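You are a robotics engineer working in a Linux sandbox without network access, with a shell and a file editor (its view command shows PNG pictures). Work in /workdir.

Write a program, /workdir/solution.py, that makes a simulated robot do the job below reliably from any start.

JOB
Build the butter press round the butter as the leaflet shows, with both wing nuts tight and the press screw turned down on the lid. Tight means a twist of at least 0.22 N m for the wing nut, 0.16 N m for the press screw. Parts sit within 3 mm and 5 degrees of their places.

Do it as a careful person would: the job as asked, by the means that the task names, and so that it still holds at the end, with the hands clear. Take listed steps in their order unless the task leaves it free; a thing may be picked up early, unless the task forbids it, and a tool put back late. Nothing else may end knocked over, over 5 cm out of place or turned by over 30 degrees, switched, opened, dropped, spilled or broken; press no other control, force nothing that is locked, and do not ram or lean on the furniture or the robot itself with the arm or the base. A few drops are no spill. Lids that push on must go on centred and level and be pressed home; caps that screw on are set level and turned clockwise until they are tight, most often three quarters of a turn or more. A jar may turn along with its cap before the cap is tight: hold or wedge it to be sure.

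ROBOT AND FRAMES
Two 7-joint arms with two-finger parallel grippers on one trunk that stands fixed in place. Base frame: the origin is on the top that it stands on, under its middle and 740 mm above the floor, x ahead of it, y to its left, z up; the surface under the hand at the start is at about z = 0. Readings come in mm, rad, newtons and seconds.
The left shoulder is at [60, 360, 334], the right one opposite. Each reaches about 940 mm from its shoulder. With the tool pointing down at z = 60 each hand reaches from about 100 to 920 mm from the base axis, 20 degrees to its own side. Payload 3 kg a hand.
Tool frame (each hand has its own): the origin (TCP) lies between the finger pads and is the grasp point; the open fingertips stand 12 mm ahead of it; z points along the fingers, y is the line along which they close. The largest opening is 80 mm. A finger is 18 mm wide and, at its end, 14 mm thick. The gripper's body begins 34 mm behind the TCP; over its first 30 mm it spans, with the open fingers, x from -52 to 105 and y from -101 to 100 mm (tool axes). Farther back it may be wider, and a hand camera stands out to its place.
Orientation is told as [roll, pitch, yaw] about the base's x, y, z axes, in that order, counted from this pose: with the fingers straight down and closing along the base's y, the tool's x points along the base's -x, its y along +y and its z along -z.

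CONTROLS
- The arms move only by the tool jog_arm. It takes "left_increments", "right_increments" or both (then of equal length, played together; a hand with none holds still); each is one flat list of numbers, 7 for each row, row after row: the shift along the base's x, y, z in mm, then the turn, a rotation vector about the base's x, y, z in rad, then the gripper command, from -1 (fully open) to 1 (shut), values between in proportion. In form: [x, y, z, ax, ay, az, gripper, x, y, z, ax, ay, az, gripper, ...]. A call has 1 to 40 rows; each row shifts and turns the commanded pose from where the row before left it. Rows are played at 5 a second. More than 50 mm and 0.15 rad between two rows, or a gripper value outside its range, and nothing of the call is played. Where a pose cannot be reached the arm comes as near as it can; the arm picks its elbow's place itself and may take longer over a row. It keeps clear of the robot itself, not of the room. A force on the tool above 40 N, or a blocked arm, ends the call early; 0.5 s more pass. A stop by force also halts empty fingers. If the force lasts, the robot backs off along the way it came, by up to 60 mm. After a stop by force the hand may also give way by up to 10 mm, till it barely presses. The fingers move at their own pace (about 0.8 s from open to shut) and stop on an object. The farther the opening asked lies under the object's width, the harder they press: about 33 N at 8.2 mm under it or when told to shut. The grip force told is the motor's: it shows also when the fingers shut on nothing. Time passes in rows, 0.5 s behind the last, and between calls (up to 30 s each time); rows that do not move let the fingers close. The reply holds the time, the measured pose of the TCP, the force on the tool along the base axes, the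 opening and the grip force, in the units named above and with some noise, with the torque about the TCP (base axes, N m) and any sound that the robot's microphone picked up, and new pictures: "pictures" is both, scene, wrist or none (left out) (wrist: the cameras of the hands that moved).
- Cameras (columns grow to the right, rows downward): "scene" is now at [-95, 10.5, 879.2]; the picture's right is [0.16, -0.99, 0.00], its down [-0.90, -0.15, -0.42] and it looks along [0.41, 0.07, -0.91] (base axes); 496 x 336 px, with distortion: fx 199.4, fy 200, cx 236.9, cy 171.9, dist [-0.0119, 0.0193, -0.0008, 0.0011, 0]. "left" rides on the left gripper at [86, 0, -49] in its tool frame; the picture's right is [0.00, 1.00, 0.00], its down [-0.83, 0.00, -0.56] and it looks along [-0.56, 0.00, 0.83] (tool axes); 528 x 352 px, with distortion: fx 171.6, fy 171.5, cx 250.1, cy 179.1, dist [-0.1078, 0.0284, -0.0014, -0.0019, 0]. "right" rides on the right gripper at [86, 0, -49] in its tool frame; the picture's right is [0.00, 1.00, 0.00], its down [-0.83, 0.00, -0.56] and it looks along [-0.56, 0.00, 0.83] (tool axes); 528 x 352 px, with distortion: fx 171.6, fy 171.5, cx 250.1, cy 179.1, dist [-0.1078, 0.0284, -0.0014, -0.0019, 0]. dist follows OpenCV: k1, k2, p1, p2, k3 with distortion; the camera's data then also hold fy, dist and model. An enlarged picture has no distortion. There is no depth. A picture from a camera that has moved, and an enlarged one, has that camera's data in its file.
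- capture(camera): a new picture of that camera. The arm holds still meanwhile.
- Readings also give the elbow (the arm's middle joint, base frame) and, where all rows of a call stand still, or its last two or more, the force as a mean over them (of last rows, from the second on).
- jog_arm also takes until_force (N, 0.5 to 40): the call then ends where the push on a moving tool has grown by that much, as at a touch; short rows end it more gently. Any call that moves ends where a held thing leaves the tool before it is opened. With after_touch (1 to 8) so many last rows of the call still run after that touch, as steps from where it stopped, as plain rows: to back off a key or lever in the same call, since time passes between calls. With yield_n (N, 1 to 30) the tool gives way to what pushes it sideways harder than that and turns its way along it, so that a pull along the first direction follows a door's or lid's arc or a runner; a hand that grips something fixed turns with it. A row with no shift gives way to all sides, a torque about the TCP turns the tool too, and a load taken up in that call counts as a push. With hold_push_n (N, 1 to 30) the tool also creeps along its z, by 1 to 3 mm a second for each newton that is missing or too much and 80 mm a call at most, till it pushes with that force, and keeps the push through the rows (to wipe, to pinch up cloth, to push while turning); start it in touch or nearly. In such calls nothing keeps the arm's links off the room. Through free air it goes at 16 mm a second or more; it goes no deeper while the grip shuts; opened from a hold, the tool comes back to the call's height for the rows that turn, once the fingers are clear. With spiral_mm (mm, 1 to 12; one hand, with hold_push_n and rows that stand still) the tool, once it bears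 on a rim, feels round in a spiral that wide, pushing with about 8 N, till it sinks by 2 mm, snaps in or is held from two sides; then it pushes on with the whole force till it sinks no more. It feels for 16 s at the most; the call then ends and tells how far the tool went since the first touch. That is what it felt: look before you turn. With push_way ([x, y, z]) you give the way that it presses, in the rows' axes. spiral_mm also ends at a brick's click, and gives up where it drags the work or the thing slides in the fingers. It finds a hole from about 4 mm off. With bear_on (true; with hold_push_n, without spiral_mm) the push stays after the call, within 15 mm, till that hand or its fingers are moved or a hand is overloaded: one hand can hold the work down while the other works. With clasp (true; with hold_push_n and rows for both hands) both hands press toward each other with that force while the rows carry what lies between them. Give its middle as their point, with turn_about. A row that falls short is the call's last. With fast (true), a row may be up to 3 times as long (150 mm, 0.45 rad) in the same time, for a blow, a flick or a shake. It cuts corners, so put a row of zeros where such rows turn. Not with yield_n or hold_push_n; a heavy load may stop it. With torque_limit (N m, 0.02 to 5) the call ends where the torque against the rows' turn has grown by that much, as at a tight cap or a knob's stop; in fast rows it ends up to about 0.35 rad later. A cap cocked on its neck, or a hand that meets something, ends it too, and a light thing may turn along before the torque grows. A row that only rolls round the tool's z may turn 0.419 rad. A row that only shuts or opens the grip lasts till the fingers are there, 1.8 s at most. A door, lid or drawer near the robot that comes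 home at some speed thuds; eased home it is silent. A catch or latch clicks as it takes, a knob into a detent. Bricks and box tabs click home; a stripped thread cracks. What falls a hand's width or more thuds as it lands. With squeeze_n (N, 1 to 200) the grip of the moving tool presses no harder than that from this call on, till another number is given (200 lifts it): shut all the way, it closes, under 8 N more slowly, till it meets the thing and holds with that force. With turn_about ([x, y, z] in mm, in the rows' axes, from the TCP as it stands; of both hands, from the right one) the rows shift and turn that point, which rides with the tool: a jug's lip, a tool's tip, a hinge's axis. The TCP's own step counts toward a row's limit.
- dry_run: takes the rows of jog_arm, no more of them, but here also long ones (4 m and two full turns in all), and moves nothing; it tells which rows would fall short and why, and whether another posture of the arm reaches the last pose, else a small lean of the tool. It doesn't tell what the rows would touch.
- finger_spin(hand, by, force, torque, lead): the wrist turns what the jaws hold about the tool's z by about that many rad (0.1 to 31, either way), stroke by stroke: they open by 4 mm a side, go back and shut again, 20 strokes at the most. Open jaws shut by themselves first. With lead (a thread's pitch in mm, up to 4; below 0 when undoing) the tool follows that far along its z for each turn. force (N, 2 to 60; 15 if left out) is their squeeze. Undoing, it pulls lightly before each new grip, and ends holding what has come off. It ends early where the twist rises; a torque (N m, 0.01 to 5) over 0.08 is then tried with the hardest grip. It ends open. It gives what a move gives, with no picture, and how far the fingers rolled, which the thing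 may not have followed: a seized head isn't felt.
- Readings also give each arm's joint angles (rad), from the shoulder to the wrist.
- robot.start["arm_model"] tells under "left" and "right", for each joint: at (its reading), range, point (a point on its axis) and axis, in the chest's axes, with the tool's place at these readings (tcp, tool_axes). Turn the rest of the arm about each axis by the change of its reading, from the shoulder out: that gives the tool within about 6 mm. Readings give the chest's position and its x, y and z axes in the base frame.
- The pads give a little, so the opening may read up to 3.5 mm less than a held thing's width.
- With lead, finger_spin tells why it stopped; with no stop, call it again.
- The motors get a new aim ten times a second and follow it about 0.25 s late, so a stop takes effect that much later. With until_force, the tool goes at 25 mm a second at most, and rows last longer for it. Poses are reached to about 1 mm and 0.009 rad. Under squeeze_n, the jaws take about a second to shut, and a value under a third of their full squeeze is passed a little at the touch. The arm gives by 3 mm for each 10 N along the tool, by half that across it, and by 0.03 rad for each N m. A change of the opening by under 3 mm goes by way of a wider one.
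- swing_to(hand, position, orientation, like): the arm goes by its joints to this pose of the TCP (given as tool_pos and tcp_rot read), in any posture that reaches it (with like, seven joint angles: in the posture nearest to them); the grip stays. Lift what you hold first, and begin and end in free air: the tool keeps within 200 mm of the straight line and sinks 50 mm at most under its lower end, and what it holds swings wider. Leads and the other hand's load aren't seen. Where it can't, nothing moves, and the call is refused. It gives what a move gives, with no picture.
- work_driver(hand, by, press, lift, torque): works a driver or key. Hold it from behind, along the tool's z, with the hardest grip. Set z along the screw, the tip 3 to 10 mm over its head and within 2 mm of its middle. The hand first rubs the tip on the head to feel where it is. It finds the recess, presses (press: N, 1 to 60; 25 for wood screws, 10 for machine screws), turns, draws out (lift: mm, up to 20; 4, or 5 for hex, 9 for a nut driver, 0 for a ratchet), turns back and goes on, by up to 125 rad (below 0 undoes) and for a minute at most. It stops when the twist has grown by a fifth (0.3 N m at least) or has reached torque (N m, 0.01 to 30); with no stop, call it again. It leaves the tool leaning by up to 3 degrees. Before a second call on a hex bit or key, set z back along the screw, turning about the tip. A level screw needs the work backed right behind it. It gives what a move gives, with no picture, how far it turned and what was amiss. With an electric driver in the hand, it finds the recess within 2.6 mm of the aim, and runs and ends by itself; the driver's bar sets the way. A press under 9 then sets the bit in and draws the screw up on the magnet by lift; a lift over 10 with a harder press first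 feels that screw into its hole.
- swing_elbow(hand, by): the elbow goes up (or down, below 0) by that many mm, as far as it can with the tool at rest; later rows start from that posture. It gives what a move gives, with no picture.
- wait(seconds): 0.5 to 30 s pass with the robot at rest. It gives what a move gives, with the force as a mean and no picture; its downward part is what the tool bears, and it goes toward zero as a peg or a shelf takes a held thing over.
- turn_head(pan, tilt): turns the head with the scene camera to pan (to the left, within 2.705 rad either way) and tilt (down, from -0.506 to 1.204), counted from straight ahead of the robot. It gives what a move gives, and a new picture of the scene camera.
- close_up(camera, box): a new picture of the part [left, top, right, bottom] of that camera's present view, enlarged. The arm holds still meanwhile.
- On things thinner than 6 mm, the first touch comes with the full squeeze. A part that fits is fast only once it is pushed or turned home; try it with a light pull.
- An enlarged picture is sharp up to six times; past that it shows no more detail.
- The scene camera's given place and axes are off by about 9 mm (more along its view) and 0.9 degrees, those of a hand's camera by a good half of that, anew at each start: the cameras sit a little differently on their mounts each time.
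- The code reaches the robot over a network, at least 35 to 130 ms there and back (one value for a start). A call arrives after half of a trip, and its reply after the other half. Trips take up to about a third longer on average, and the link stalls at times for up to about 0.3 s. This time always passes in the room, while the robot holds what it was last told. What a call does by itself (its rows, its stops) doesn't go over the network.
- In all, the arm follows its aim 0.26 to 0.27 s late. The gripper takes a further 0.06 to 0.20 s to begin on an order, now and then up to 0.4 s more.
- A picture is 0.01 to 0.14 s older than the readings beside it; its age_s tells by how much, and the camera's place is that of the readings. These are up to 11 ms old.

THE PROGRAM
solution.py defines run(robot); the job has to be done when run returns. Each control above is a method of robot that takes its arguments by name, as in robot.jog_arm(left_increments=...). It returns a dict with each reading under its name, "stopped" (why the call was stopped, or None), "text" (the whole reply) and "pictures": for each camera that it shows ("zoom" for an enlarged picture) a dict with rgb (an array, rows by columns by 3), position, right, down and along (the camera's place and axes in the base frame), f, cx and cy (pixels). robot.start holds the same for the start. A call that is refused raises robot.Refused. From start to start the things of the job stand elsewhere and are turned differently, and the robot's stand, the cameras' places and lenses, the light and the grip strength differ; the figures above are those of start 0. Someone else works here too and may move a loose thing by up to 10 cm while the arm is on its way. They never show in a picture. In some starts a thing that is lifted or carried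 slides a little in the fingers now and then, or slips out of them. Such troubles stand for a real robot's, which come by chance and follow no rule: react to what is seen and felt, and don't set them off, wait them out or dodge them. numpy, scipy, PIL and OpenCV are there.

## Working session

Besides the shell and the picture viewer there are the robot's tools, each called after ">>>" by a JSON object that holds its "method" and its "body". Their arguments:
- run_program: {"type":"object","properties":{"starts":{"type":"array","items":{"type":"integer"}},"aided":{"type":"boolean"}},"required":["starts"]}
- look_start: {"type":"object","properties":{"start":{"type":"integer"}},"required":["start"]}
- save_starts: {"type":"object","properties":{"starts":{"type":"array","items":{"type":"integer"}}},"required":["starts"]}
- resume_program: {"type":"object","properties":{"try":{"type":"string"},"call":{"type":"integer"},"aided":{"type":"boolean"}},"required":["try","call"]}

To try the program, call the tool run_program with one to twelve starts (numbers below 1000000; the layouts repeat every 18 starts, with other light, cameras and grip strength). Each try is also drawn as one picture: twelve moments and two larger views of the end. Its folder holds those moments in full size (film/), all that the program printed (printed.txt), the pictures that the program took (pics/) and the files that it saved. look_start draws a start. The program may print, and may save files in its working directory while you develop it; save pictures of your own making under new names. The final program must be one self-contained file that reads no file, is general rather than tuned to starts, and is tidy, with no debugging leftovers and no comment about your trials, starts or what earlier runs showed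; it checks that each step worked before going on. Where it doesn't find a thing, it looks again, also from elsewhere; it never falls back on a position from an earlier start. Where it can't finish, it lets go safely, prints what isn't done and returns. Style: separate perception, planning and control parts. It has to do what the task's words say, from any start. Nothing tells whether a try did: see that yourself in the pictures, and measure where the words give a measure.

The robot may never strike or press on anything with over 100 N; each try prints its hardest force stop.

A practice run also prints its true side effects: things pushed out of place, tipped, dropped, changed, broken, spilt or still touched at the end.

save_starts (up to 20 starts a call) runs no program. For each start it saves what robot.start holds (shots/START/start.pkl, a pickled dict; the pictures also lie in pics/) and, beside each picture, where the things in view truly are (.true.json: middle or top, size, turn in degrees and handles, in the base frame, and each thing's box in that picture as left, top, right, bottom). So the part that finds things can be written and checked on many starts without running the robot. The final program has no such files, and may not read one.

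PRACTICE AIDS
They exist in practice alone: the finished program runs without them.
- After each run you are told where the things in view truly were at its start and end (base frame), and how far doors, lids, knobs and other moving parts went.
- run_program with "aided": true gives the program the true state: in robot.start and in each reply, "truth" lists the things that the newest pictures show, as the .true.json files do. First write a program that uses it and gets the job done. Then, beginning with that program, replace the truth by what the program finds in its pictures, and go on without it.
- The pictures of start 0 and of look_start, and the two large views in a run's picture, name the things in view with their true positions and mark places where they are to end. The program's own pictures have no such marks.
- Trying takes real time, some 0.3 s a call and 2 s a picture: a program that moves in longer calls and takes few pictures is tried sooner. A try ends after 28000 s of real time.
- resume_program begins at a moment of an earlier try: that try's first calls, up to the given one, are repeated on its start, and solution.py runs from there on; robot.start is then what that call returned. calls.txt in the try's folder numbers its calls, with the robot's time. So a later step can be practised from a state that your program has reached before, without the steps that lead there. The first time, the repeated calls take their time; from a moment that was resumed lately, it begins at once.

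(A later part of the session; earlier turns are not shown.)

```bash
cd /workdir && cat src/c_perception.py
```

```text
# ======================================================================================
# Perception
# ======================================================================================

# How far a fit may shift and turn a standing thing, and, in the tool's axes, a held one.
ON_TABLE = np.array([8, 8, 0, 0, 0, 0.15])
ANYHOW = np.array([6, 6, 6, 0.15, 0.15, 0.15])
FIRMLY_HELD = np.array([0.7, 0.4, 0.3, 0.003, 0.005, 0.005])
LOOSELY_HELD = np.array([0.4, 0.4, 3, 0.003, 0.07, 0.005])
NEARLY_UPRIGHT = np.cos(0.1)


class View:
    """An undistorted picture; mount corrects the camera's stated pose."""

    def __init__(self, picture, mount, fingers=()):
        self.image = cv2.GaussianBlur(picture["rgb"].astype(np.float32), (0, 0), 0.8)
        self.focal = picture["f"]
        self.middle = np.array([picture["cx"], picture["cy"]]) - 0.5
        self.stated = shift(*picture["position"])
        axes = np.array([picture["right"], picture["down"], picture["along"]]).T
        self.stated[:3, :3] = Rotation.from_matrix(axes).as_matrix()
        self.mount, self.fingers = mount, list(fingers)

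    @property
    def pose(self):
        return self.stated @ self.mount.pose

    @property
    def eye(self):
        return self.pose[:3, 3]

    def project(self, points):
        local = apply(inverse(self.pose), points)
        return local[..., :2] / local[..., 2:].clip(min=1) * self.focal + self.middle

    def shows(self, points, scene=(), border=4):
        """Which points lie in the picture with nothing in front of them."""
        pixels = self.project(points)
        shown = ((pixels > border) & (pixels < np.array(self.image.shape[1::-1]) - 1 - border)).all(1)
        for things, shrink in (scene, 0.2), (self.fingers, -1.5):
            for thing in things:
                local = inverse(thing.pose)
                shown[shown] = ~thing.shape.blocks(apply(local, self.eye), apply(local, points[shown]), shrink)
        return shown

    def cover(self, things, margin):
        """A mask of the pixels that the things cover."""
        mask = np.zeros(self.image.shape[:2], np.float32)
        for thing in things:
            for low, high in thing.shape.hull_boxes():
                pixels = self.project(apply(thing.pose, list(itertools.product(*zip(low - margin, high + margin)))))
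                cv2.fillConvexPoly(mask, cv2.convexHull(pixels.clip(-1e4, 1e4).round().astype(np.int32)), 1)
        return mask

    def colours(self):
        """Redness, blueness and brightness of each pixel against the mat, which is the least red thing."""
        red, green, blue = np.log(self.image + 8).transpose(2, 0, 1)
        colours = np.dstack([red - green, blue - green, green])
        return colours - np.median(colours[red - green < np.percentile(red - green, 40)], axis=0)


def sample(image, pixels):
    pixels = (pixels if pixels.ndim > 2 else pixels[None]).astype(np.float32)
    return cv2.remap(image, pixels, None, cv2.INTER_LINEAR, borderMode=cv2.BORDER_REPLICATE)


def likeness(colours, colour):
    return np.exp(-0.5 * (((colours - colour[0]) / colour[1]) ** 2).sum(-1)).astype(np.float32)


class EdgeMatch:
    """The visible edge points of a thing, and the edges that a view shows across each of them."""

    def __init__(self, view, thing, scene, reach):
        self.view, self.thing = view, thing
        points, tangents = thing.shape.edges_from(apply(inverse(thing.pose), view.eye))
        shown = view.shows(apply(thing.pose, points), [thing] + [other for other in scene if other is not thing])
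        self.points = points[shown]
        self.pixels = view.project(apply(thing.pose, self.points))
        along = unit(view.project(apply(thing.pose, self.points + 0.1 * tangents[shown])) - self.pixels)
        rays = unit(self.points - apply(inverse(thing.pose), view.eye))
        self.lengths = np.linalg.norm(np.cross(rays, tangents[shown]), axis=1)      # 0 for an edge seen end-on
        self.normals = along[:, ::-1] * [1, -1]
        self.scale = view.focal / max(norm(thing.centre() - view.eye), 70)      # pixels to a mm
        self.blur = np.hypot(0.6, 0.3 * self.scale)
        if len(self.points):
            self._search(along, min(reach * self.scale, 40) + 3 * self.blur + 2)

    def _search(self, along, reach):
        steps = np.arange(-np.ceil(reach), np.ceil(reach) + 0.1, 0.5)
        across = self.pixels[:, None] + steps[:, None] * self.normals[:, None]
        profile = np.mean([sample(self.view.image, across + k * along[:, None]) for k in (-2, 0, 2)], axis=0)
        slope = np.linalg.norm(profile[:, 2:] - profile[:, :-2], axis=2)
        before, peak, after = slope[:, :-2], slope[:, 1:-1], slope[:, 2:]
        contrast = (peak / (0.035 * profile[:, 2:-2].mean(2) + 2.5)) ** 2
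        self.strengths = contrast / (1 + contrast) * ((peak > before) & (peak >= after))
        self.offsets = steps[2:-2] + 0.25 * (before - after) / np.minimum(before - 2 * peak + after, -1e-6)

    def errors(self, spread):
        """For each point the way to its likeliest edge, in pixels, and how well that edge agrees."""
        moved = self.view.project(apply(self.thing.pose, self.points)) - self.pixels
        gaps = self.offsets - (moved * self.normals).sum(1)[:, None]
        agreement = self.strengths * np.exp(-0.5 * (gaps / spread) ** 2)
        best = np.arange(len(gaps)), agreement.argmax(1)
        return gaps[best], agreement[best]

    def jacobian(self, frame):
        """How the points move across their edges when they are shifted and turned in a frame."""
        points, camera = apply(self.thing.pose, self.points), self.view.pose
        local = apply(inverse(camera), points)
        depthwise = -(self.normals * local[:, :2]).sum(1) / local[:, 2]
        pull = np.c_[self.normals, depthwise] * (self.view.focal / local[:, 2:]) @ camera[:3, :3].T
        return np.c_[pull @ frame[:3, :3], np.cross(points - frame[:3, 3], pull) @ frame[:3, :3]]


def match_edges(views, things, scene, reach):
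    matches = [EdgeMatch(view, thing, scene, reach) for view in views for thing in things]
    return [match for match in matches if len(match.points) >= 8]


def agreement(views, thing, scene):
    """How well the views show the thing's edges where its pose puts them, from 0 to 1."""
    matches = match_edges(views, [thing], scene, 0)
    return sum(m.errors(1.3 * m.blur)[1] @ m.lengths for m in matches) / (sum(m.lengths.sum() for m in matches) + 1e-6)


def support(views, thing, scene):
    """Unlike agreement, this grows with the number of edges that are seen to fit."""
    matches = match_edges(views, [thing], scene, 0)
    return sum((m.errors(1.3 * m.blur)[1] - 0.4) @ m.lengths for m in matches) / len(views) / len(thing.shape.points)


def fit(views, things, loose, scene, reach=4.0, pivot=shift()):
    """Lays the things' edges on those in the views by changing the poses in loose.

    loose maps things and camera mounts to the shifts and turns that they are allowed about
    the pivot, a frame in their own axes. reach is how far, in mm, the edges may be off.
    """
    slots = {item: slice(6 * k, 6 * k + 6) for k, item in enumerate(loose)}
    stiffness = 1 / np.concatenate(list(loose.values())).clip(min=1e-6) ** 2
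    change = np.zeros(len(stiffness))
    for off in np.geomspace(reach, 0.2, 3 + int(reach > 3) + int(reach > 8)):
        matches = match_edges(views, things, scene, 1.5 * off)
        for narrowing in 0.9, 0.7, 0.5, 0.4:
            normal, pull = np.diag(stiffness), -stiffness * change
            for match in matches:
                spread = np.hypot(1.3 * match.blur, narrowing * off * match.scale)
                gaps, weights = match.errors(spread)
                rows = np.zeros((len(gaps), len(change)))
                if match.thing in slots:
                    rows[:, slots[match.thing]] = match.jacobian(match.thing.pose @ pivot)
                if match.view.mount in slots:
                    rows[:, slots[match.view.mount]] = -match.jacobian(match.view.pose @ pivot)
                weighted = rows.T * weights * match.lengths / (2 * spread) ** 2
                normal, pull = normal + weighted @ rows, pull + weighted @ gaps
            step = np.linalg.solve(normal, pull)
            change += step
            for item, slot in slots.items():
                item.pose = item.pose @ pivot @ advance(shift(), step[slot]) @ inverse(pivot)


class PlanView:
    """A view redrawn as seen from straight above, one map for each height, to search things in."""

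    CELL, DIRECTIONS = 2.0, 12
    REGION = (0, 740), (-620, 700)

    def __init__(self, view):
        self.view, self.colours, self.maps = view, view.colours(), {}
        cells = np.stack(np.meshgrid(*(np.arange(*ends, 10.0) for ends in self.REGION), [0.0]), -1).reshape(-1, 3)
        cells = cells[view.shows(cells), :2]
        axes = [np.arange(low, high, self.CELL) for low, high in zip(cells.min(0) - 10, cells.max(0) + 10)]
        self.grid = np.stack(np.meshgrid(*axes, indexing="ij"), -1)
        self.free = None
        self.claim([])

    def claim(self, things, margin=-1.5):
        """Leaves only those pixels free that neither the fingers nor these things cover."""
        self.free = np.pad(1 - self.view.cover(things + self.view.fingers, margin)[2:-2, 2:-2], 2)

    def redraw(self, image, height):
        return sample(image, self.view.project(np.dstack([self.grid, np.full(self.grid.shape[:2], height)])))

    def colour_map(self, colour, height):
        return self.redraw(likeness(self.colours, colour) * self.free, height)

    def edge_maps(self, height):
        """For each direction, how surely an edge that runs that way passes through each cell."""
        if height not in self.maps:
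            image = self.redraw(np.log(self.view.image + 20), height)
            x, y = (cv2.Sobel(image, cv2.CV_32F, *order) / 8 for order in ((0, 1), (1, 0)))
            xx, xy, yy = (x * x).sum(2), (x * y).sum(2), (y * y).sum(2)
            ways = np.linspace(0, 2 * np.pi, self.DIRECTIONS, endpoint=False, dtype=np.float32)[:, None, None]
            along = (xx + yy) / 2 + (xx - yy) / 2 * np.cos(ways) + xy * np.sin(ways)
            self.maps[height] = (xx + yy - along) / (xx + yy + 5 * along + 0.04 ** 2)
        return self.maps[height]

    def gather(self, maps, layers, cells, points):
        """For each cell the mean over points, counted from that cell, each read from its layer of maps."""
        strides = [maps.shape[2], 1]
        offsets = layers * maps[0].size + np.round(points[:, :2] / self.CELL).astype(int) @ strides
        return maps.take(offsets[:, None] + cells @ strides, mode="clip").mean(0)

    def guesses(self, kind, count):
        """The likeliest poses of a standing thing of this kind, by its upper edges and its colours."""
        shape = kind.shape
        upper = (np.abs(shape.tangents[:, 2]) < 0.8) & ~shape.blocks(1e5 * UP, shape.points)
        upper &= shape.points[:, 2] > min(height for *_, height in kind.patches) - 3
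        chosen = np.flatnonzero(upper)[::max(1, upper.sum() // 50)]
        points, slants = shape.points[chosen], np.arctan2(shape.tangents[chosen, 1], shape.tangents[chosen, 0])
        heights, levels = np.unique(kind.foot + 2 * np.round(points[:, 2] / 2), return_inverse=True)
        edges = np.concatenate([self.edge_maps(height) for height in heights])
        tints = np.array([self.colour_map(colour, kind.foot + height) for colour, *_, height in kind.patches])
        spots = np.array([(x, y, k) for k, (_, xs, ys, _) in enumerate(kind.patches) for x in xs for y in ys])
        window = max(int(np.ptp(shape.corners()[:, :2], axis=0).min() / self.CELL), 15)
        cells = np.argwhere(cv2.blur(tints.max(0), (window, window)) > 0.04)
        best, best_yaw = np.zeros((2, *self.grid.shape[:2]), np.float32)
        steps = int(kind.period * np.hypot(*points[:, :2].T).max() / 3.5) + 1
        for yaw in np.linspace(0, min(kind.period, np.pi), steps, endpoint=False):
            tint = self.gather(tints, spots[:, 2], cells, apply(turn(z=yaw), spots))
            likely = cells[tint > 0.15]
            ways = np.round((slants + yaw) / np.pi * self.DIRECTIONS).astype(int) % self.DIRECTIONS
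            score = self.gather(edges, levels * self.DIRECTIONS + ways, likely, apply(turn(z=yaw), points))
            score *= tint[tint > 0.15] ** 0.4
            better = score > best[tuple(likely.T)]
            best[tuple(likely[better].T)], best_yaw[tuple(likely[better].T)] = score[better], yaw
        peaks = map(tuple, np.argwhere((best == cv2.dilate(best, np.ones((7, 7)))) & (best > 0.2)))
        peaks = sorted(peaks, key=lambda cell: -best[cell])[:count]
        return [shift(*self.grid[cell], kind.foot) @ turn(z=best_yaw[cell]) for cell in peaks]

    def tint(self, thing):
        """How well the thing's spots have their colours, from 0 to 1."""
        values = []
        for colour, xs, ys, height in thing.kind.patches:
            pixels = self.view.project(apply(thing.pose, list(itertools.product(xs, ys, [height]))))
            values.append(np.mean(likeness(sample(self.colours, pixels), colour) * sample(self.free, pixels)))
        return float(np.prod(values) ** (1 / len(values)))

    def outlines(self, mask, least):
        """The table points of each patch of a mask that has at least so many square mm."""
        count, labels = cv2.connectedComponents(cv2.morphologyEx(mask.astype(np.uint8), cv2.MORPH_OPEN, np.ones((2, 2))))
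        patches = (self.grid[labels == label] for label in range(1, count))
        return [patch for patch in patches if len(patch) * self.CELL ** 2 > least]

    def leaflets(self):
        """The white sheets that lean away from the robot, found by their edges on the table."""
        found = []
        for patch in self.outlines(self.colour_map(WHITE, 0) > 0.25, 2000):
            ys, first = np.unique(patch[:, 1], return_index=True)
            xs = patch[first, 0]
            slants = np.linspace(-0.4, 0.4, 81)
            gaps = xs - slants[:, None] * ys
            fronts = np.percentile(gaps, 25, axis=1)
            on_edge = np.abs(gaps - fronts[:, None]) < 3
            k = on_edge.sum(1).argmax()
            low, high = ys[on_edge[k]][[0, -1]]
            if on_edge[k].sum() * self.CELL > 130 and xs.min() > 300:
                middle = (low + high) / 2
                pose = shift(fronts[k] + slants[k] * middle - 1, middle) @ turn(z=-slants[k]) @ turn(y=LEAFLET_LEAN)
                found.append(Thing("leaflet", Shape().solid((0, 60), span((high - low) / 2 + 2), (0, 300)), pose))
        return found

    def clutter(self, known):
        """Whatever is neither mat nor a known thing, as boxes to keep clear of."""
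        self.claim(known, margin=8)
        redness, blueness, brightness = self.colours.transpose(2, 0, 1)
        foreign = redness + 0.15 * brightness.clip(-0.3, 0.5) > 0.14
        found = []
        for patch in self.outlines(self.redraw(foreign * self.free, 0) > 0.5, 500):
            middle, size, degrees = cv2.minAreaRect(patch.astype(np.float32))
            shape = Shape().solid(span(size[0] / 2), span(size[1] / 2), (0, CLUTTER_HEIGHT))
            found.append(Thing("clutter", shape, shift(*middle) @ turn(z=np.radians(degrees))))
        return found


def best_fit(views, thing, scene, play, starts, pivot=shift()):
    """Fits the thing from several starting poses, keeps the best, and tells how well it agrees."""
    trials, others = [thing.at(pose) for pose in starts], [other for other in scene if other is not thing]
    for trial in trials:
        fit(views, [trial], {trial: play}, others, pivot=pivot)
    scores = [agreement(views, trial, others) for trial in trials]
    thing.pose = trials[int(np.argmax(scores))].pose
    return max(scores)


def settle(views, thing, scene, reach=0, both_ways=True):
    """Fits a resting thing that may be so far off; a standing one both ways round if they differ."""
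    pivot = shift(*thing.shape.centre()) @ inverse(righting(thing.pose[2, :3]))
    period, steps = thing.kind.period if is_upright(thing.pose) else np.pi, np.arange(-reach, reach + 1, 5)
    starts = [thing.pose @ pivot @ shift(x, y) @ turn(z=yaw) @ inverse(pivot) for x in steps for y in steps
              for yaw in ([0, np.pi] if both_ways and period > np.pi else [0])]
    return best_fit(views, thing, scene, ON_TABLE * [1, 1, 1, 1, 1, period > 0], starts, pivot)


def fit_held(view, part, scene, tool, margin):
    """Fits a held part. It is taken to sit as it was gripped, unless a slid pose agrees better by a margin."""
    held, slid = inverse(tool) @ part.pose, part.at(part.pose)
    spin = [0, 0, 0, 0, 0, 0.2 * (part.name in ("lid", "nut"))]      # these are held by a round stem
    starts = [tool @ shift(z=z) @ turn(y=tilt) @ held for z in (0, 4) for tilt in (-0.07, 0, 0.07)]
    others = [thing for thing in scene if thing is not part]
    firm = best_fit([view], part, others, FIRMLY_HELD + spin, [tool @ shift(x) @ held for x in (0, -1, 1)], inverse(held))
    loose = best_fit([view], slid, others, LOOSELY_HELD + spin, starts, inverse(held))
    if loose > firm + .06: note('  held', firm, loose, loose > firm + margin, difference(held, inverse(tool) @ slid.pose))  # DEBUG
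    if loose > firm + margin:
        part.pose = slid.pose
    return max(firm, loose)


def overlaps(thing, scene):
    """Whether the thing's middle lies within another part of the kit, other than its holder."""
    for other in scene:
        if other.kind and other.name != thing.kind.holder:
            middle, corners = apply(inverse(other.pose), thing.centre()), other.shape.corners()
            if (middle > corners.min(0) - 3).all() and (middle < corners.max(0) + 3).all():
                return True
    return False


def rate(plan, thing, scene, both_ways=True):
    """Fits the thing to a plan's view, and tells how surely it stands there."""
    shown = plan.view.shows(apply(thing.pose, thing.shape.points)).mean()
    if shown < 0.6 or plan.tint(thing) < 0.05:
        return 0.0
    return settle([plan.view], thing, scene, 0, both_ways) * plan.tint(thing) ** 0.3 * shown


def still_there(plans, thing, scene):
    others = [other for other in scene if other is not thing and other.kind]
    trials = [(plan, thing.at(thing.pose)) for plan in plans]
    score, trial = max(((rate(plan, trial, others, False), trial) for plan, trial in trials), key=lambda pair: pair[0])
    if score < .6: note('  still', score, trial)  # DEBUG
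    if score > 0.5:
        thing.pose = trial.pose
    return score > 0.5


def detect(plans, name, scene, least=0.45):
    """A thing of this kind that is not in the scene yet, or None. Its holder is searched first."""
    kind = KINDS[name]
    holders = [thing for thing in scene if thing.name == kind.holder]
    sockets = [holder.pose @ turn(z=yaw) @ shift(*socket, kind.foot)
               for holder in holders for yaw in (0, np.pi) for socket in kind.sockets]
    for plan in plans:
        plan.claim([thing for thing in scene if thing not in holders])
    for anywhere, least in (False, 0.3), (True, least):
        rated = []
        for plan in plans:
            for pose in plan.guesses(kind, 3) if anywhere else sockets:
                thing = Thing(name, kind.shape, pose, kind)
                rated.append((rate(plan, thing, scene), thing))
        rated = [(score, thing) for score, thing in rated if not overlaps(thing, scene)]
        score, thing = max(rated, key=lambda pair: pair[0], default=(0, None))
        note('detect', name, anywhere, sorted([r[0] for r in rated])[::-1][:4])  # DEBUG
        if score > least:
            return thing
    return None


def evidence(view, kind, scene, margin=0.5):
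    """How much each pixel's colour speaks for a thing of this kind and against all that is known, from -1 to 1."""
    def tint(palette):
        return np.max([likeness(colours, (mean, np.multiply(spread, [1, 1, 1.5]))) for mean, spread in palette], axis=0)

    colours = view.colours()
    own, rival = tint(kind.colours), likeness(colours, MAT) + 0.08
    for thing in scene:
        rival = np.maximum(rival, view.cover([thing], margin) * (tint(thing.kind.colours) if thing.kind else own))
    return (own - rival) / (own + rival) * np.pad(1 - view.cover(view.fingers, 1)[1:-1, 1:-1], 1)


class Silhouettes:
    """Searches views for the pose in which a thing covers most pixels of its colours, and fewest others."""

    def __init__(self, views, kind, scene):
        self.views, self.kind = views, kind
        self.maps = self.sharp = [evidence(view, kind, scene) for view in views]
        points, self.normals = kind.shape.skin(160)
        self.points = points - kind.shape.centre()

    def blur(self, width, point):
        self.maps = [cv2.GaussianBlur(image, (0, 0), width * view.focal / norm(view.eye - point))
                     for image, view in zip(self.sharp, self.views)]

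    def scores(self, centres, turns):
        points = centres[:, None] + self.points @ turns.transpose(0, 2, 1)
        total = points[..., 2].min(1).clip(max=0) / 20      # it cannot sink into the table
        for view, image in zip(self.views, self.maps):
            facing = (np.einsum("nij,ni->nj", turns, unit(view.eye - centres)) @ self.normals.T).clip(min=0)
            total += 4 * (facing * sample(image, view.project(points))).mean(1) / len(self.views)
        return total

    def search(self, around, reach, count=600):
        """The best poses within reach of a point, by climbing from many random ones."""
        random, size = np.random.default_rng(0), np.linalg.norm(self.points, axis=1).max()
        self.blur(size / 6, around)
        centres = around + random.uniform(-reach, reach, (20, count, 3))
        centres[..., 2] = np.abs(centres[..., 2])
        hull = sum(sample(image, view.project(centres)) for view, image in zip(self.views, self.maps))
        centres = centres[hull.argmax(0), np.arange(count)]
        turns = Rotation.random(count, random_state=0).as_matrix()
        for step in 0.4, 0.2, 0.1, 0.05, 0.025:
            self.blur(max(step * size / 4, 0.5), around)
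            scores = self.scores(centres, turns)
            for _ in range(25):
                moves = random.normal(0, step, (len(scores), 6)) * (random.random((len(scores), 6)) < 0.5)
                trial = centres + moves[:, :3] * size / 2, Rotation.from_rotvec(moves[:, 3:]).as_matrix() @ turns
                gains = (self.scores(*trial) - scores).clip(min=0)
                centres[gains > 0], turns[gains > 0], scores = trial[0][gains > 0], trial[1][gains > 0], scores + gains
            features = np.c_[centres / size, turns.reshape(-1, 9) / 2]
            outdone = ((cdist(features, features) < 0.25) & (scores[:, None] < scores)).any(1)
            best = np.argsort(outdone - scores)[:len(scores) // 2]
            centres, turns = centres[best], turns[best]
        poses = np.tile(np.eye(4), (len(turns), 1, 1))
        poses[:, :3, :3], poses[:, :3, 3] = turns, centres - turns @ self.kind.shape.centre()
        return list(poses)

    def score(self, thing):
        return float(self.scores(thing.centre()[None], thing.pose[None, :3, :3])[0])


def look_alikes(kind):
    """The turns about its middle after which a thing fills much the same box, one for each way up."""
    size, middle, found = np.ptp(kind.shape.corners(), axis=0), shift(*kind.shape.centre()), []
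    for vector in Rotation.create_group("O").as_rotvec():
        pose = turn(*vector)
        twin = kind.period < 4 and any(np.allclose(pose[:, 2], other[:, 2]) for other in found)
        if np.allclose(np.abs(pose[:3, :3]) @ size, size, rtol=0.22) and not twin:
            found.append(pose)
    return [middle @ pose @ inverse(middle) for pose in found]


def buried(thing, scene):
    """The greatest share of a thing that lies within one of the others."""
    points, normals = thing.shape.skin(60)
    points = apply(thing.pose, points - 2 * normals)
    return max(other.shape.holds(apply(inverse(other.pose), points)).mean() for other in scene)


def tidied(thing):
    """A round thing turned till its y is level, and one that nearly stands stood quite upright."""
    up = thing.pose[2, :3]
    if up[2] > NEARLY_UPRIGHT:
        x, y, height = thing.centre() - thing.shape.centre()
        height = min(0, thing.kind.foot, height, key=lambda level: 2.5 if level == height else abs(level - height))
        return thing.at(shift(x, y, height) @ turn(z=heading(thing.pose)))
    return thing if thing.kind.period else thing.at(thing.pose @ turn(z=np.arctan2(up[1], up[0])))


def locate(views, name, scene, around, hints):
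    """A thing of this kind that lies anyhow near a point, or None. The hints are poses that it may well have."""
    def rating(thing):
        return support(views, thing, scene) + 0.15 * silhouettes.score(thing) - max(buried(thing, scene) - 0.45, 0)

    def refine(poses):
        trials = [Thing(name, kind.shape, pose, kind) for pose in poses]
        for trial in trials:
            fit(views, [trial], {trial: ANYHOW}, scene, 5, shift(*kind.shape.centre()))
        note('refine', [(rating(t), t) for t in trials])  # DEBUG
        return max(trials, key=lambda trial: rating(trial) + 0.02 * (trial.pose[2, 2] > NEARLY_UPRIGHT))

    kind = KINDS[name]
    silhouettes = Silhouettes(views, kind, scene)
    best = refine(silhouettes.search(around, 65)[:12] + [pose for pose in hints if norm(pose[:2, 3] - around[:2]) < 110])
    best = refine([best.pose @ flip for flip in look_alikes(kind)])
    note('locate', rating(best), agreement(views, best, scene), best, best.pose[2, :3], *views)  # DEBUG
    return tidied(best) if rating(best) > 0.085 and agreement(views, best, scene) > 0.4 else None


def suspects(plans, name, scene, last_seen):
    """Points at which the views show unexplained patches of a thing's colours, the likeliest first."""
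    kind, rated, points = replace(KINDS[name], trim=()), [], []
    sizes = np.ptp(kind.shape.hull_boxes(), axis=1)
    usual = (sizes * np.roll(sizes, 1, axis=1)).sum() / 2       # the mean area of its silhouette
    for plan in plans:
        for patch in plan.outlines(plan.redraw(evidence(plan.view, kind, scene, 3), 14) > 0.3, usual / 12):
            point = np.r_[patch.mean(0), 20]
            rated.append((abs(np.log(len(patch) * plan.CELL ** 2 / usual)) + norm((point - last_seen)[:2]) / 130, point))
    for cost, point in sorted(rated, key=lambda pair: pair[0]):
        if cost < 4.5 and all(norm(point - other) > 45 for other in points):
            note('  suspect', cost, point)  # DEBUG
            points.append(point)
    return points
```

```bash
cd /workdir && cat lg; cat dev.py; wc -l runs/033_start113/log.txt; ./lg 033_start113 0 3000 150 'found|close look|verify|insert|turn|gripped|sight|dry' | head -150
```

```text
#!/bin/bash
# lg RUN [from-call] [to-call] [width] [extra exclusions]
d=$(ls -d /workdir/runs/$1 /workdir/runs/$1* 2>/dev/null | head -1)
grep -v -E ' (detect|found|suspect|still|off|creep) |refound screw|dry ok|^  File|^    +[~^a-z]|CHECKPOINT|Traceback' $d/log.txt | grep -v -E "${5:-NOTHINGHERE}" | awk -v a=${2:-0} -v b=${3:-99999} '($1+0>=a && $1+0<=b) || (/^[A-Za-z<]/ && b>9000)' | sed 's/\.00\b//g; s/-0\b /0 /g' | cut -c1-${4:-200}


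import pickle, time, traceback, os, copy
RESUME = None
_log, _views, _state = [], [], dict(calls=0, clock=0, truth=None, job=None)
NAMES={'press board':'board','pattern plate':'plate','butter block':'butter','long mould side':'side','short mould end':'end','brass clamp':'clamp','pressing lid':'lid','crossbar':'crossbar','wing nut':'nut','press screw':'screw','grooved block':'rack','holding block':'block','butter dish':'dish'}
def _fmt(a):
    if isinstance(a, Thing):
        s = f"<{a.name} {_fmt(a.pose[:3,3])} {np.degrees(heading(a.pose)):.1f}"
        c = [t for t in _state['truth'] or [] if NAMES.get(t['name']) == a.name]
        if c:
            t = min(c, key=lambda t: norm(np.array(t['centre']) - a.centre()))
            s += f" err {_fmt(a.centre() - t['centre'])} {(np.degrees(heading(a.pose)) - t['yaw'] + 90) % 180 - 90:.1f} t{t['tilt']}"
        return s + ">"
    if isinstance(a, View): return f"v{a.number}"
    if isinstance(a, np.ndarray) and a.shape == (6,): return _fmt(a[:3]) + '(' + ' '.join('%.0f' % (1000 * v) for v in a[3:]) + ')'
    if isinstance(a, (list, tuple, np.ndarray)): return '[' + ' '.join(_fmt(v) for v in a) + ']'
    if isinstance(a, (float, np.floating)): return ('%.2f' if abs(a) < 3 else '%.1f') % a
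    return str(a)
def note(*a):
    if a[0] in ('refine',): return
    _out.write(f"{_state['calls']:4d} {_state['clock']:6.1f} " + ' '.join(_fmt(x) for x in a) + '\n'); _out.flush()
    for v in a:
        if isinstance(v, View) and _state['job'] and _state['job'].press:
            _views.append((a[0], v.number, [copy.copy(t) for t in _state['job'].scene], [copy.copy(t) for t in a if isinstance(t, Thing)], v.mount.pose.copy()))
_shots = {}
_look = Hand.look
def _logged_look(self, points):
    v = _look(self, points); v.number = _state['calls']
    _shots[v.number] = dict(pic=_state['pic'], hand=self.side, pose=self.pose, width=self.width, mount=self.mount.pose, truth=_state['truth'])
    return v
Hand.look = _logged_look
class Proxy:
    def __init__(s, robot): s._r, s.start, s.Refused = robot, robot.start, robot.Refused
    def __getattr__(s, name):
        if name.startswith('_'): raise AttributeError(name)
        def call(**k):
            _state['calls'] += 1
            r = getattr(s._r, name)(**k)
            _state['clock'] = r.get('clock', _state['clock'])
            for line in r.get('text', '').splitlines():
                if any(w in line.lower() for w in ('sound', 'heard', 'thud', 'click', 'crack', 'slid', 'gave way')): note('TEXT', name, line[:250])
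            if r.get('pictures'):
                _state['pic'] = list(r['pictures'].values())[0]
                if r.get('truth'): _state['truth'] = r['truth']
            return r
        return call
def checkpoint(job):
    robots = [h.robot for h in job.hands]
    for h in job.hands: h.robot = None; h.arm.descents = {}; h.reply = None
    _dump((job, _state['calls']), f"state{_state['calls']}.pkl")
    for h, r in zip(job.hands, robots): h.robot = r
    note('CHECKPOINT')
_CLASSES = {c.__name__: c for c in (Job, Hand, Arm, Thing, Shape, Kind, Route, Plan, Grip, Step)}
class _P(pickle.Pickler):
    def persistent_id(s, o): return o.__name__ if isinstance(o, type) and _CLASSES.get(o.__name__) is o else None
    def reducer_override(s, o):
        if _CLASSES.get(type(o).__name__) is type(o): return object.__new__, (type(o),), o.__dict__
        return NotImplemented
class _U(pickle.Unpickler):
    def persistent_load(s, n): return _CLASSES[n]
def _dump(o, f):
    with open(f, 'wb') as h: _P(h).dump(o)
def load(f):
    with open(f, 'rb') as h: return _U(h).load()
def run(robot):
    global _out
    _out = open('log.txt', 'w'); robot = Proxy(robot); t0 = time.time()
    if RESUME:
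        job, _state['calls'] = load(RESUME)
        for h in job.hands: h.robot = robot
        for n, seats in job.open_seats.items(): seats[:] = [min(STEPS[n].seats, key=lambda x: norm((x - o)[:3, 3])) for o in seats]
        for t in job.things:
            if t.kind: t.kind = KINDS[t.name]; t.shape = t.kind.shape
    else: job = Job(robot)
    _state['job'] = job
    try: job.work()
    except Exception as e:
        note('FAILED', traceback.format_exc()); print('FAILED', repr(e))
    job.leave()
    note('END', time.time() - t0, time.process_time())
    _dump((_shots, _views), 'views.pkl')
921 runs/033_start113/log.txt
  24   52.8 calibrated [0.76 0.67 0.69 0.87 0.84 0.86] [[0.74 -3.3 -1.36](10 3 3) [0.51 -4.9 -11.4](10 -9 13)] <board [309.5 49.3 -0] 104.5 err [0.54 
  39   93.9 plan plate left fit 3.1 [0 0 22.8] 0.30 0.05 [309.8 49.4] 
  57  131.4 plan crossbar left drag 1.48 [0 0 32.0] 0 0.72 [444.3 179.0] 
  63  144.3 dragged [1.74 -0.12 -0.40](1 -2 4) [0 0.40 5.4] 25.3
  68  149.3 TROUBLE the crossbar is not where it was [[446.1 179.8 101.9]]
  96  204.3 locate 0.33 0.68 <crossbar [445.4 178.2 -1.93] -65.3 err [-0.06 0.03 -2.94] -0.3 t0> [0 0.05 1] v90 v93 v96
  98  216.3 plan butter left fit 3.7 [-10.0 0 28.9] 0.45 0.05 [309.4 49.0] 
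 107  237.2   held 0.71 0.79 False [0.15 -0.34 -0.62](0 9 1)
 116  251.1 plan side left fit -0.65 [0 0 76.5] 0 0.52 [276.6 39.7] 
 124  267.7   held 0.58 0.72 True [0.29 -0.25 -1.62](1 4 -1)
 132  280.2   press 0.59 v132 <board [309.4 49.0 0.46] 104.2 err [0.44 0.02 0.46] -0.8 t0>
 135  287.5 plan side left fit -0.13 [0 0 76.5] 0 0.21 [342.9 57.5] 
 144  308.6   held 0.57 0.80 True [0.06 -0.29 -1.51](0 2 -2)
 152  321.1   press 0.60 v152 <board [309.5 49.7 0.34] 104.5 err [0.38 0.58 0.34] -0.5 t0>
 158  338.3 plan end right fit 2.31 [0 -15.0 69.8] 0.60 0.49 [295.3 104.4] 
 181  385.4 plan end left fit 3.4 [0 -15.0 69.8] 0.60 0.86 [323.7 -4.8] 
 196  413.2   press 0.55 v196 <board [308.7 49.1 0.04] 104.5 err [-0.45 0.08 0.04] -0.5 t0>
 203  429.4 plan clamp right fit 3.7 [0 -15.0 45.1] 0.60 0.67 [326.3 -19.2] 
 226  469.4 plan clamp left fit 4.5 [0 15.0 45.1] 0.60 0.19 [292.4 117.7] 
 233  481.2 stop stopped in row 10 (left hand): the held thing left the tool; the commanded pose is now the measured one [249.2 -106.6 185.5] [1.30 0 
 233  481.2 TROUBLE the part slipped out of the fingers [[249.2 -106.6 185.5]]
 267  547.3 locate 0.40 0.84 <clamp [207.5 -135.7 7.1] 148.0 err [0.36 -0.79 0.04] 53.0 t90> [1 0.01 -0] v261 v264 v267
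 274  574.7 plan clamp left pinchcarry 6.1 [9.0 -25.7 32.3] 0 0.31 [171.0 -64.4] [0 -1 0]
 284  605.5 set down [0.08 -0.36 0.59](0 0 -0)
 286  607.7 TROUBLE the arm fell short [[174.8 -99.2 75.1]]
 320  671.7 locate 0.36 0.78 <clamp [270.0 -203.7 6.5] 21.7 err [0.78 -0.88 -0.45] -76.3 t90> [-1 -0.01 0] v314 v317 v320
 327  697.7 plan clamp left pinchcarry 6.7 [-9.0 25.7 32.3] 0 0.39 [171.0 -64.4] [0 1 0]
 337  728.2 set down [0.71 -0.15 -0.43](3 2 -0)
 339  730.6 TROUBLE the arm fell short [[170.2 -101.9 73.9]]
 375  803.6 locate 0.27 0.80 <clamp [171.9 -64.2 49.7] 30.1 err [-0.08 -0.74 -0.18] 0.1 t90> [0 1 0.01] v369 v372 v375
 382  830.2 plan clamp left pinchcarry 3.8 [0 25.8 32.2] 0.80 0.26 [340.0 -160.0] [0 0 1]
 391  850.7 set down [0.31 -0.67 1.06](-4 2 0)
 424  915.2 locate 0.36 0.87 <clamp [341.2 -160.6 -0.34] -90.4 err [0.04 0.25 -0.34] -0.4 t0> [-0.01 0.01 1] v418 v421 v424
 426  925.8 plan clamp right fit 4.0 [0 15.0 45.1] 0.60 0.89 [292.5 117.7] 
 433  936.6 stop stopped in row 10 (right hand): the held thing left the tool; the commanded pose is now the measured one [356.7 -158.1 205.8] [0.10 -
 433  936.6 TROUBLE the part slipped out of the fingers [[356.7 -158.1 205.8]]
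 461  983.0 locate 0.38 0.86 <clamp [374.6 -68.5 6.9] -142.4 err [0.05 0.04 -0.20] -66.4 t90> [1 -0.01 -0] v455 v458 v461
 463  998.1 plan clamp right drag 3.6 [20.4 1.80 30.4] 0.25 0.53 [311.0 -132.2] 
 468 1010.5 dragged [1.58 -0.10 -0.25](2 -4 -7) [-0.10 -0.10 6.6] 0.30
 497 1062.7 locate 0.38 0.83 <clamp [314.2 -131.0 6.7] 171.7 err [0.53 -0.49 -0.20] 67.7 t90> [1 -0.01 0] v491 v494 v497
 504 1091.7   no clamp left 10.7 [9.0 8.5 32.2] 1.57 0.26
 510 1129.3 plan clamp right pinchcarry 2.93 [9.0 25.7 32.2] 0 0.10 [331.0 -144.4] [1 0 0]
 519 1145.1 set down [0.33 0.31 0.53](-3 -1 -1)
 547 1197.4 locate 0.41 0.85 <clamp [330.9 -144.5 6.9] -119.5 err [-0.19 -0.14 -0.22] -59.5 t90> [1 -0.01 -0] v541 v544 v547
 554 1235.2 plan clamp left pinchcarry 16.0 [9.0 8.5 32.2] 0.40 0 [380.0 -238.0] [0 1 0]
 566 1267.6 set down [0.21 -0.45 3.2](3 4 0)
 599 1333.1 locate 0.24 0.76 <clamp [387.9 -239.0 49.2] -179.6 err [-0.22 -0.96 -0.91] 0.4 t90> [0 1 -0.01] v593 v596 v599
 605 1354.1 plan clamp left pinchcarry 5.9 [0 52.0 32.2] 0.80 0.81 [340.0 -160.0] [0 0 1]
 614 1374.1 set down [-0.24 0.24 -3.3](-3 1 -4)
 647 1438.6 locate 0.34 0.89 <clamp [340.4 -159.2 -0.13] -90.2 err [0.26 -0.42 -0.13] -0.2 t0> [-0.01 0.01 1] v641 v644 v647
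 649 1448.6 plan clamp right fit 4.1 [0 20.0 45.1] 0.60 0.89 [292.2 117.6] 
 672 1492.8 plan lid left fit 0.84 [0 0 28.0] 0 0.36 [309.6 49.1] 
 680 1509.5   held 0.73 0.80 False [0.29 0.09 -0.49](-1 37 -6)
 690 1526.0 plan crossbar left fit -0.46 [0 0 20.5] 0 0.61 [309.2 48.9] 
 694 1532.2 met [-0.27 -0.16 11.8](2 1 -0) [-0.60 -0.70 0.60]
 694 1532.2 TROUBLE the fingers met something beside the crossbar [[444.7 178.6 32.3]]
 722 1583.3 locate 0.33 0.68 <crossbar [396.4 160.6 -1.27] -65.2 err [0.85 -0.68 -2.29] -0.2 t0> [0 0.06 1] v716 v719 v722
 729 1607.0 plan crossbar right fit 8.4 [-75.0 0 23.6] 0.50 0.74 [309.9 49.2] 
 737 1620.6   held 0.74 0.82 False [0.92 -0.18 -2.41](0 22 1)
 752 1650.7 plan nut left fit 3.1 [0 0 13.5] 0 1.01 [337.2 -55.1] 
 759 1664.9 TEXT jog_arm heard: thud
 759 1664.9 stop stopped in row 11 (left hand): the held thing left the tool; the commanded pose is now the measured one [217.4 -183.5 199.2] [0.60 -0
 759 1664.9 TROUBLE the part slipped out of the fingers [[217.4 -183.5 199.2]]
 793 1738.3 locate 0.33 0.81 <nut [159.6 -239.3 -0.85] -162.5 err [0.21 -0.48 -0.86] -0.5 t0> [-0.03 0 1] v786 v790 v793
 800 1765.5   no nut left 11.7 [0 0 13.5] 0 1.02
 806 1782.9   no nut right 5.6 [0 0 16.6] 0.85 0.06
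 808 1788.8 plan nut right carry 6.4 [0 0 16.8] 0.75 0.12 [322.2 -0.84] 
 817 1806.7 set down [0.19 -0.05 2.60](1 1 -0)
 824 1819.9 plan nut right fit 1 [0 0 13.5] 0 0.66 [336.0 -55.1] 
 883 1947.9 stop stopped in row 3 (right hand): the torque grew by the amount asked; the commanded pose is now the measured one [337.1 -55.8 162.4] [-
 912 1986.2   no nut right 5.5 [0 0 16.6] 0.85 0.06
 914 1995.0   no nut right 12.1 [0 0 15.5] 0.80 0
 920 2016.9 plan nut left drag 6.1 [15.2 -0.80 36.0] 0.25 0.26 [270.7 -313.2] 
 925 2029.1 dragged [-2.91 -1.37 -21.4](-3 4 -5) [-5.9 -1.10 5.9] 0.10
 960 2101.2 locate 0.31 0.77 <nut [215.3 -337.8 -0.26] -104.4 err [0.44 0.04 -0.29] 0.6 t0> [0.07 0.01 1] v953 v956 v960
 962 2116.1   no nut right 5.8 [0 0 16.6] 0.85 0.06
 964 2124.5   no nut right 12.0 [0 0 15.5] 0.80 0
 970 2146.8 plan nut left drag 6.0 [-16.0 1.80 36.1] 0.25 0.25 [270.9 -314.0] 
 975 2159.5 dragged [-2.89 -1.27 -21.2](-2 4 -3) [-4.3 -0.60 5.4] 0
1010 2231.4 locate 0.32 0.80 <nut [215.4 -337.6 -0.03] -104.9 err [0.26 -0.16 -0.04] -0.9 t0> [0.03 0.02 1] v1003 v1006 v1010
1012 2247.7   no nut right 5.4 [0 0 16.6] 0.85 0.06
1018 2265.7   no nut left 11.6 [0 0 16.0] 0 0.33
1020 2273.8   no nut left 11.7 [0 0 15.0] 0 0.33
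1026 2291.5   no nut right 11.9 [0 0 15.5] 0.80 0
1032 2336.0 plan nut left drag 6.0 [-16.0 1.80 36.1] 0.25 0.24 [270.7 -314.2] 
1033 2339.6 stop stopped in row 12 (left hand): the arm was blocked (arm near the other arm); the commanded pose is now the measured one [231.3 -319.3
1033 2339.6 TROUBLE the hand met something on its way [[231.3 -319.3 164.2]]
1059 2393.6   no nut right 5.5 [0 0 16.6] 0.85 0.06
1065 2412.6   no nut left 14.0 [0 0 16.0] 0 0.33
1071 2434.2   no nut right 12.1 [0 0 15.5] 0.80 0
1077 2451.8   no nut left 14.2 [0 0 15.0] 0 0.33
1079 2483.1 plan nut left drag 6.0 [-16.0 1.80 36.1] 0.25 0.26 [270.6 -313.8] 
1080 2486.5 stop stopped in row 12 (left hand): the arm was blocked (arm near the other arm); the commanded pose is now the measured one [231.4 -317.5
1080 2486.5 TROUBLE the hand met something on its way [[231.4 -317.5 168.3]]
1114 2556.0 locate 0.33 0.81 <nut [215.2 -337.9 -0.73] -104.2 err [0.30 -0.31 -0.74] -0.2 t0> [0.05 0.01 1] v1107 v1110 v1114
1116 2572.3   no nut right 6.2 [0 0 16.6] 0.85 0.06
1122 2591.8   no nut left 14.7 [0 0 16.0] 0 0.33
1128 2614.3   no nut right 12.2 [0 0 15.5] 0.80 0
1134 2630.8   no nut left 14.9 [0 0 15.0] 0 0.33
1136 2662.1 plan nut left drag 6.0 [-16.0 1.80 36.1] 0.25 0.23 [270.7 -314.3] 
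1137 2665.5 stop stopped in row 12 (left hand): the arm was blocked (arm near the other arm); the commanded pose is now the measured one [233.8 -318.6
1137 2665.5 TROUBLE the hand met something on its way [[233.8 -318.6 178.2]]
1171 2736.6 locate 0.30 0.79 <nut [215.8 -337.5 -0.37] -105.0 err [0.47 -0.21 -0.38] -1.0 t0> [0.02 0.03 1] v1164 v1167 v1171
1173 2752.8   no nut right 5.3 [0 0 16.6] 0.85 0.06
1179 2773.0   no nut left 12.0 [0 0 16.0] 0 0.33
1185 2796.2   no nut right 11.7 [0 0 15.5] 0.80 0
1191 2813.7   no nut left 12.1 [0 0 15.0] 0 0.33
1197 2858.4 plan nut right drag 6.6 [-16.0 1.80 37.4] 0.60 0.03 [270.9 -314.3] 
1202 2870.0 dragged [-0.61 -0.31 -15.3](-2 2 -1) [0.40 0.80 -0.40] 0
1231 2924.4 locate 0.28 0.74 <nut [215.6 -337.3 -0.38] -105.2 err [0.24 -0.27 -0.38] -1.2 t0> [0 0.03 1] v1224 v1227 v1231
1233 2940.7   no nut right 5.2 [0 0 16.6] 0.85 0.06
1239 2960.6   no nut left 11.9 [0 0 16.0] 0 0.33
1245 2982.1   no nut right 11.7 [0 0 15.5] 0.80 0
1251 2998.3   no nut left 12.1 [0 0 15.0] 0 0.33
1253 3029.9 plan nut left drag 6.0 [-16.0 1.80 36.1] 0.25 0.23 [270.7 -314.3] 
1258 3041.7 dragged [-1.67 -1.06 -20.9](-4 5 3) [-6.1 0.60 8.0] 0.10
1293 3113.6 locate 0.33 0.81 <nut [215.2 -338.2 -0.39] -103.8 err [0.25 -0.57 -0.40] 0.2 t0> [0.06 0.01 1] v1286 v1289 v1293
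1295 3129.6   no nut right 6.4 [0 0 16.6] 0.85 0.06
1301 3151.0   no nut left 13.1 [0 0 16.0] 0 0.33
1307 3175.4   no nut right 12.4 [0 0 15.5] 0.80 0
1313 3192.8   no nut left 13.3 [0 0 15.0] 0 0.33
1315 3224.2 plan nut left drag 6.1 [-16.0 1.80 36.1] 0.25 0.22 [270.7 -314.6] 
1320 3236.7 dragged [-1.49 -0.54 -21.4](-1 3 -6) [-3.8 0 8.2] 0
1355 3304.7 locate 0.31 0.79 <nut [215.6 -338.2 -0.25] -104.0 err [0.28 -0.13 -0.25] -0.0 t0> [0 0.03 1] v1348 v1351 v1355
1357 3321.1   no nut right 12.2 [0 0 15.5] 0.80 0
1363 3342.3 plan nut left drag 6.1 [-16.0 1.80 36.1] 0.25 0.20 [270.7 -315.2] 
1368 3354.7 dragged [-1.87 -0.39 -21.4](-2 1 5) [-1.70 -0.40 1.30] 0
1403 3424.7 locate 0.31 0.80 <nut [215.1 -338.9 -0.75] -102.1 err [0.25 0.07 -0.75] -0.1 t0> [0 -0.01 1] v1396 v1399 v1403
1405 3440.9   no nut right 13.1 [0 0 15.5] 0.80 0
1411 3457.6   no nut left 14.8 [0 0 15.0] 0 0.33
1413 3489.0 plan nut left drag 6.3 [-16.0 1.80 36.1] 0.25 0.17 [270.7 -316.0] 
1416 3493.7 stop stopped in row 4 (left hand): the arm was blocked (arm near the other arm); the commanded pose is now the measured one [238.2 -318.3 
1416 3493.7 TROUBLE the hand met something on its way [[238.2 -318.3 185.7]]
1450 3562.8 locate 0.31 0.78 <nut [215.3 -339.7 -0.01] -102.0 err [0.26 -0.01 -0.03] -0.0 t0> [0.06 0.01 1] v1443 v1446 v1450
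1452 3576.9   no nut right 7.6 [0 0 16.6] 0.85 0.05
1458 3596.9   no nut left 15.1 [0 0 16.0] 0 0.33
1464 3620.3   no nut right 13.1 [0 0 15.5] 0.80 0
1470 3637.7   no nut left 15.3 [0 0 15.0] 0 0.33
1476 3682.6 plan nut right drag 6.9 [-16.0 1.80 37.4] 0.60 0.02 [270.7 -316.1] 
1481 3694.3 dragged [-0.32 1.67 -15.5](-2 1 4) [0 0 0.20] 0
1511 3752.5 locate 0.32 0.79 <nut [215.2 -339.5 -0.19] -101.6 err [-0.03 -0.53 -0.19] -0.6 t0> [-0.01 0.02 1] v1504 v1507 v1511
1513 3766.4   no nut right 8.3 [0 0 16.6] 0.85 0.04
1519 3792.6 plan nut left drag 6.3 [-16.0 1.80 36.1] 0.25 0.14 [270.4 -316.6] 
1524 3805.5 dragged [-1.03 -0.38 -21.1](-2 -1 -3) [-2.50 -0.30 3.5] 0
1559 3877.0 locate 0.33 0.81 <nut [213.8 -340.8 -0.50] 81.6 err [-0.42 0.08 -0.50] -0.4 t0> [0.01 -0.02 1] v1552 v1555 v1559
1561 3892.1   no nut right 12.4 [0 0 16.6] 0.85 0.01
1563 3905.9 plan nut right drag 7.9 [15.2 -0.80 37.3] 0.60 0 [269.0 -318.0] 
1568 3917.2 dragged [-0.30 0.39 -12.8](-2 2 0) [-0.70 -0.70 0.20] 0
1598 3972.9 locate 0.32 0.80 <nut [213.3 -341.6 -0.46] -97.8 err [0.19 -0.62 -0.46] 0.2 t0> [0 0.01 1] v1591 v1594 v1598
1600 3992.6 plan nut right drag 7.9 [-16.0 1.80 37.4] 0.60 0 [268.6 -318.7] 
```

```bash
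cd /workdir && grep -E ' found ' runs/033_start113/log.txt | cut -c1-130; grep -E 'refound nut|dry' runs/033_start113/log.txt | grep -v 'dry ok' | head -12 | cut -c1-260; ls runs/033_start113/ | head -40
```

```text
  37   74.0 found crossbar <crossbar [462.3 98.0 -0.00] 97.2 err [0.29 -0.05 -1.00] 0.2 t0>
  37   74.0 found rack <rack [451.9 374.6 -0.00] 100.7 err [-1.11 -1.39 -0.00] -0.3 t0>
  37   74.0 found side <side [478.7 380.0 8.0] -79.2 err [0.66 -0.98 0.00] -0.2 t0>
  37   74.0 found side <side [427.7 370.6 8.0] -79.3 err [0.68 -1.41 -0.00] -0.3 t0>
  37   74.0 found block <block [463.3 -229.7 0.00] 80.3>
  37   74.0 found end <end [472.6 -170.8 8.0] -99.5 err [-0.44 -0.83 0.00] -0.5 t0>
  37   74.0 found end <end [462.6 -230.2 8.0] -99.6 err [-0.38 -1.22 -0.00] -0.6 t0>
  37   74.0 found screw <screw [453.3 -287.0 8.0] -99.7 err [-0.66 -1.00 -1.25] -0.7 t0>
  37   74.0 found dish <dish [273.9 439.6 -0.00] 53.0 err [-1.09 1.58 -0.50] -0.0 t0>
  37   74.0 found butter <butter [275.2 438.2 4.0] 53.2 err [0.17 0.24 -0.50] 0.2 t0>
  37   74.0 found lid <lid [325.5 -303.1 0.00] 104.0 err [0.49 -0.07 0.00] 0.0 t0>
  37   74.0 found plate <plate [320.7 280.2 0.00] 88.0 err [1.69 0.19 0.00] 0.0 t0>
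  37   74.0 found clamp <clamp [289.6 -185.3 -0.00] 84.7 err [-0.42 -0.26 -0.00] -0.3 t0>
  37   74.0 found clamp <clamp [260.1 -121.0 -0.00] 96.0 err [1.12 0.01 -0.00] -0.0 t0>
  37   74.0 found nut <nut [215.5 -335.8 -0.00] 75.3 err [0.50 1.22 -0.00] -0.7 t0>
  37   74.0 found nut <nut [200.7 -202.8 0.00] 93.5 err [-0.32 0.20 0.00] -0.5 t0>
 504 1091.7 dry left hand would fall short: row 31 (row 31: the arm would meet the robot's body; short by 4.0 mm and 0.0 rad; no clear posture reaches the last pose from here; it does with the tool turned by [-0.14, 
 800 1765.5 dry left hand would fall short: row 9, 10 (row 9: the arm would meet the robot's body; short by 6.0 mm and 0.0 rad; another posture of the arm reaches the last pose)
 806 1782.9 dry right hand would fall short: row 9, 10 (row 9: the arm would meet the robot's body; short by 39.0 mm and 0.0 rad; another posture of the arm reaches the last pose)
 912 1986.2 dry right hand would fall short: row 8, 9 (row 8: the arm would meet the robot's body; short by 18.0 mm and 0.0 rad; another posture of the arm reaches the last pose)
 914 1995.0 dry right hand would fall short: row 9, 10, 11 (row 9: the arm would meet the robot's body; short by 4.0 mm and 0.0 rad; another posture of the arm reaches the last pose)
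 962 2116.1 dry right hand would fall short: row 8, 9 (row 8: the arm would meet the robot's body; short by 18.0 mm and 0.0 rad; another posture of the arm reaches the last pose)
 964 2124.5 dry right hand would fall short: row 9, 10, 11 (row 9: the arm would meet the robot's body; short by 4.0 mm and 0.0 rad; another posture of the arm reaches the last pose)
1012 2247.7 dry right hand would fall short: row 8, 9 (row 8: the arm would meet the robot's body; short by 18.0 mm and 0.0 rad; another posture of the arm reaches the last pose)
1018 2265.7 dry left hand would fall short: row 4, 5, 6, 7, 8, 9, 10, 11, 12, 13, 14 (row 4: the arm would meet the other arm; short by 9.0 mm and 0.0 rad; another posture of the arm reaches the last pose)
1020 2273.8 dry left hand would fall short: row 4, 5, 6, 7, 8, 9, 10, 11, 12, 13, 14, 15 (row 4: the arm would meet the other arm; short by 18.0 mm and 0.0 rad; another posture of the arm reaches the last pose)
1026 2291.5 dry right hand would fall short: row 9, 10, 11 (row 9: the arm would meet the robot's body; short by 4.0 mm and 0.0 rad; another posture of the arm reaches the last pose)
1059 2393.6 dry right hand would fall short: row 8, 9 (row 8: the arm would meet the robot's body; short by 18.0 mm and 0.0 rad; another posture of the arm reaches the last pose)
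calls.txt
film.png
log.txt
printed.txt
solution.py
state113.pkl
state132.pkl
state152.pkl
state173.pkl
state196.pkl
state218.pkl
state37.pkl
state664.pkl
state687.pkl
state744.pkl
state909.pkl
state96.pkl
```

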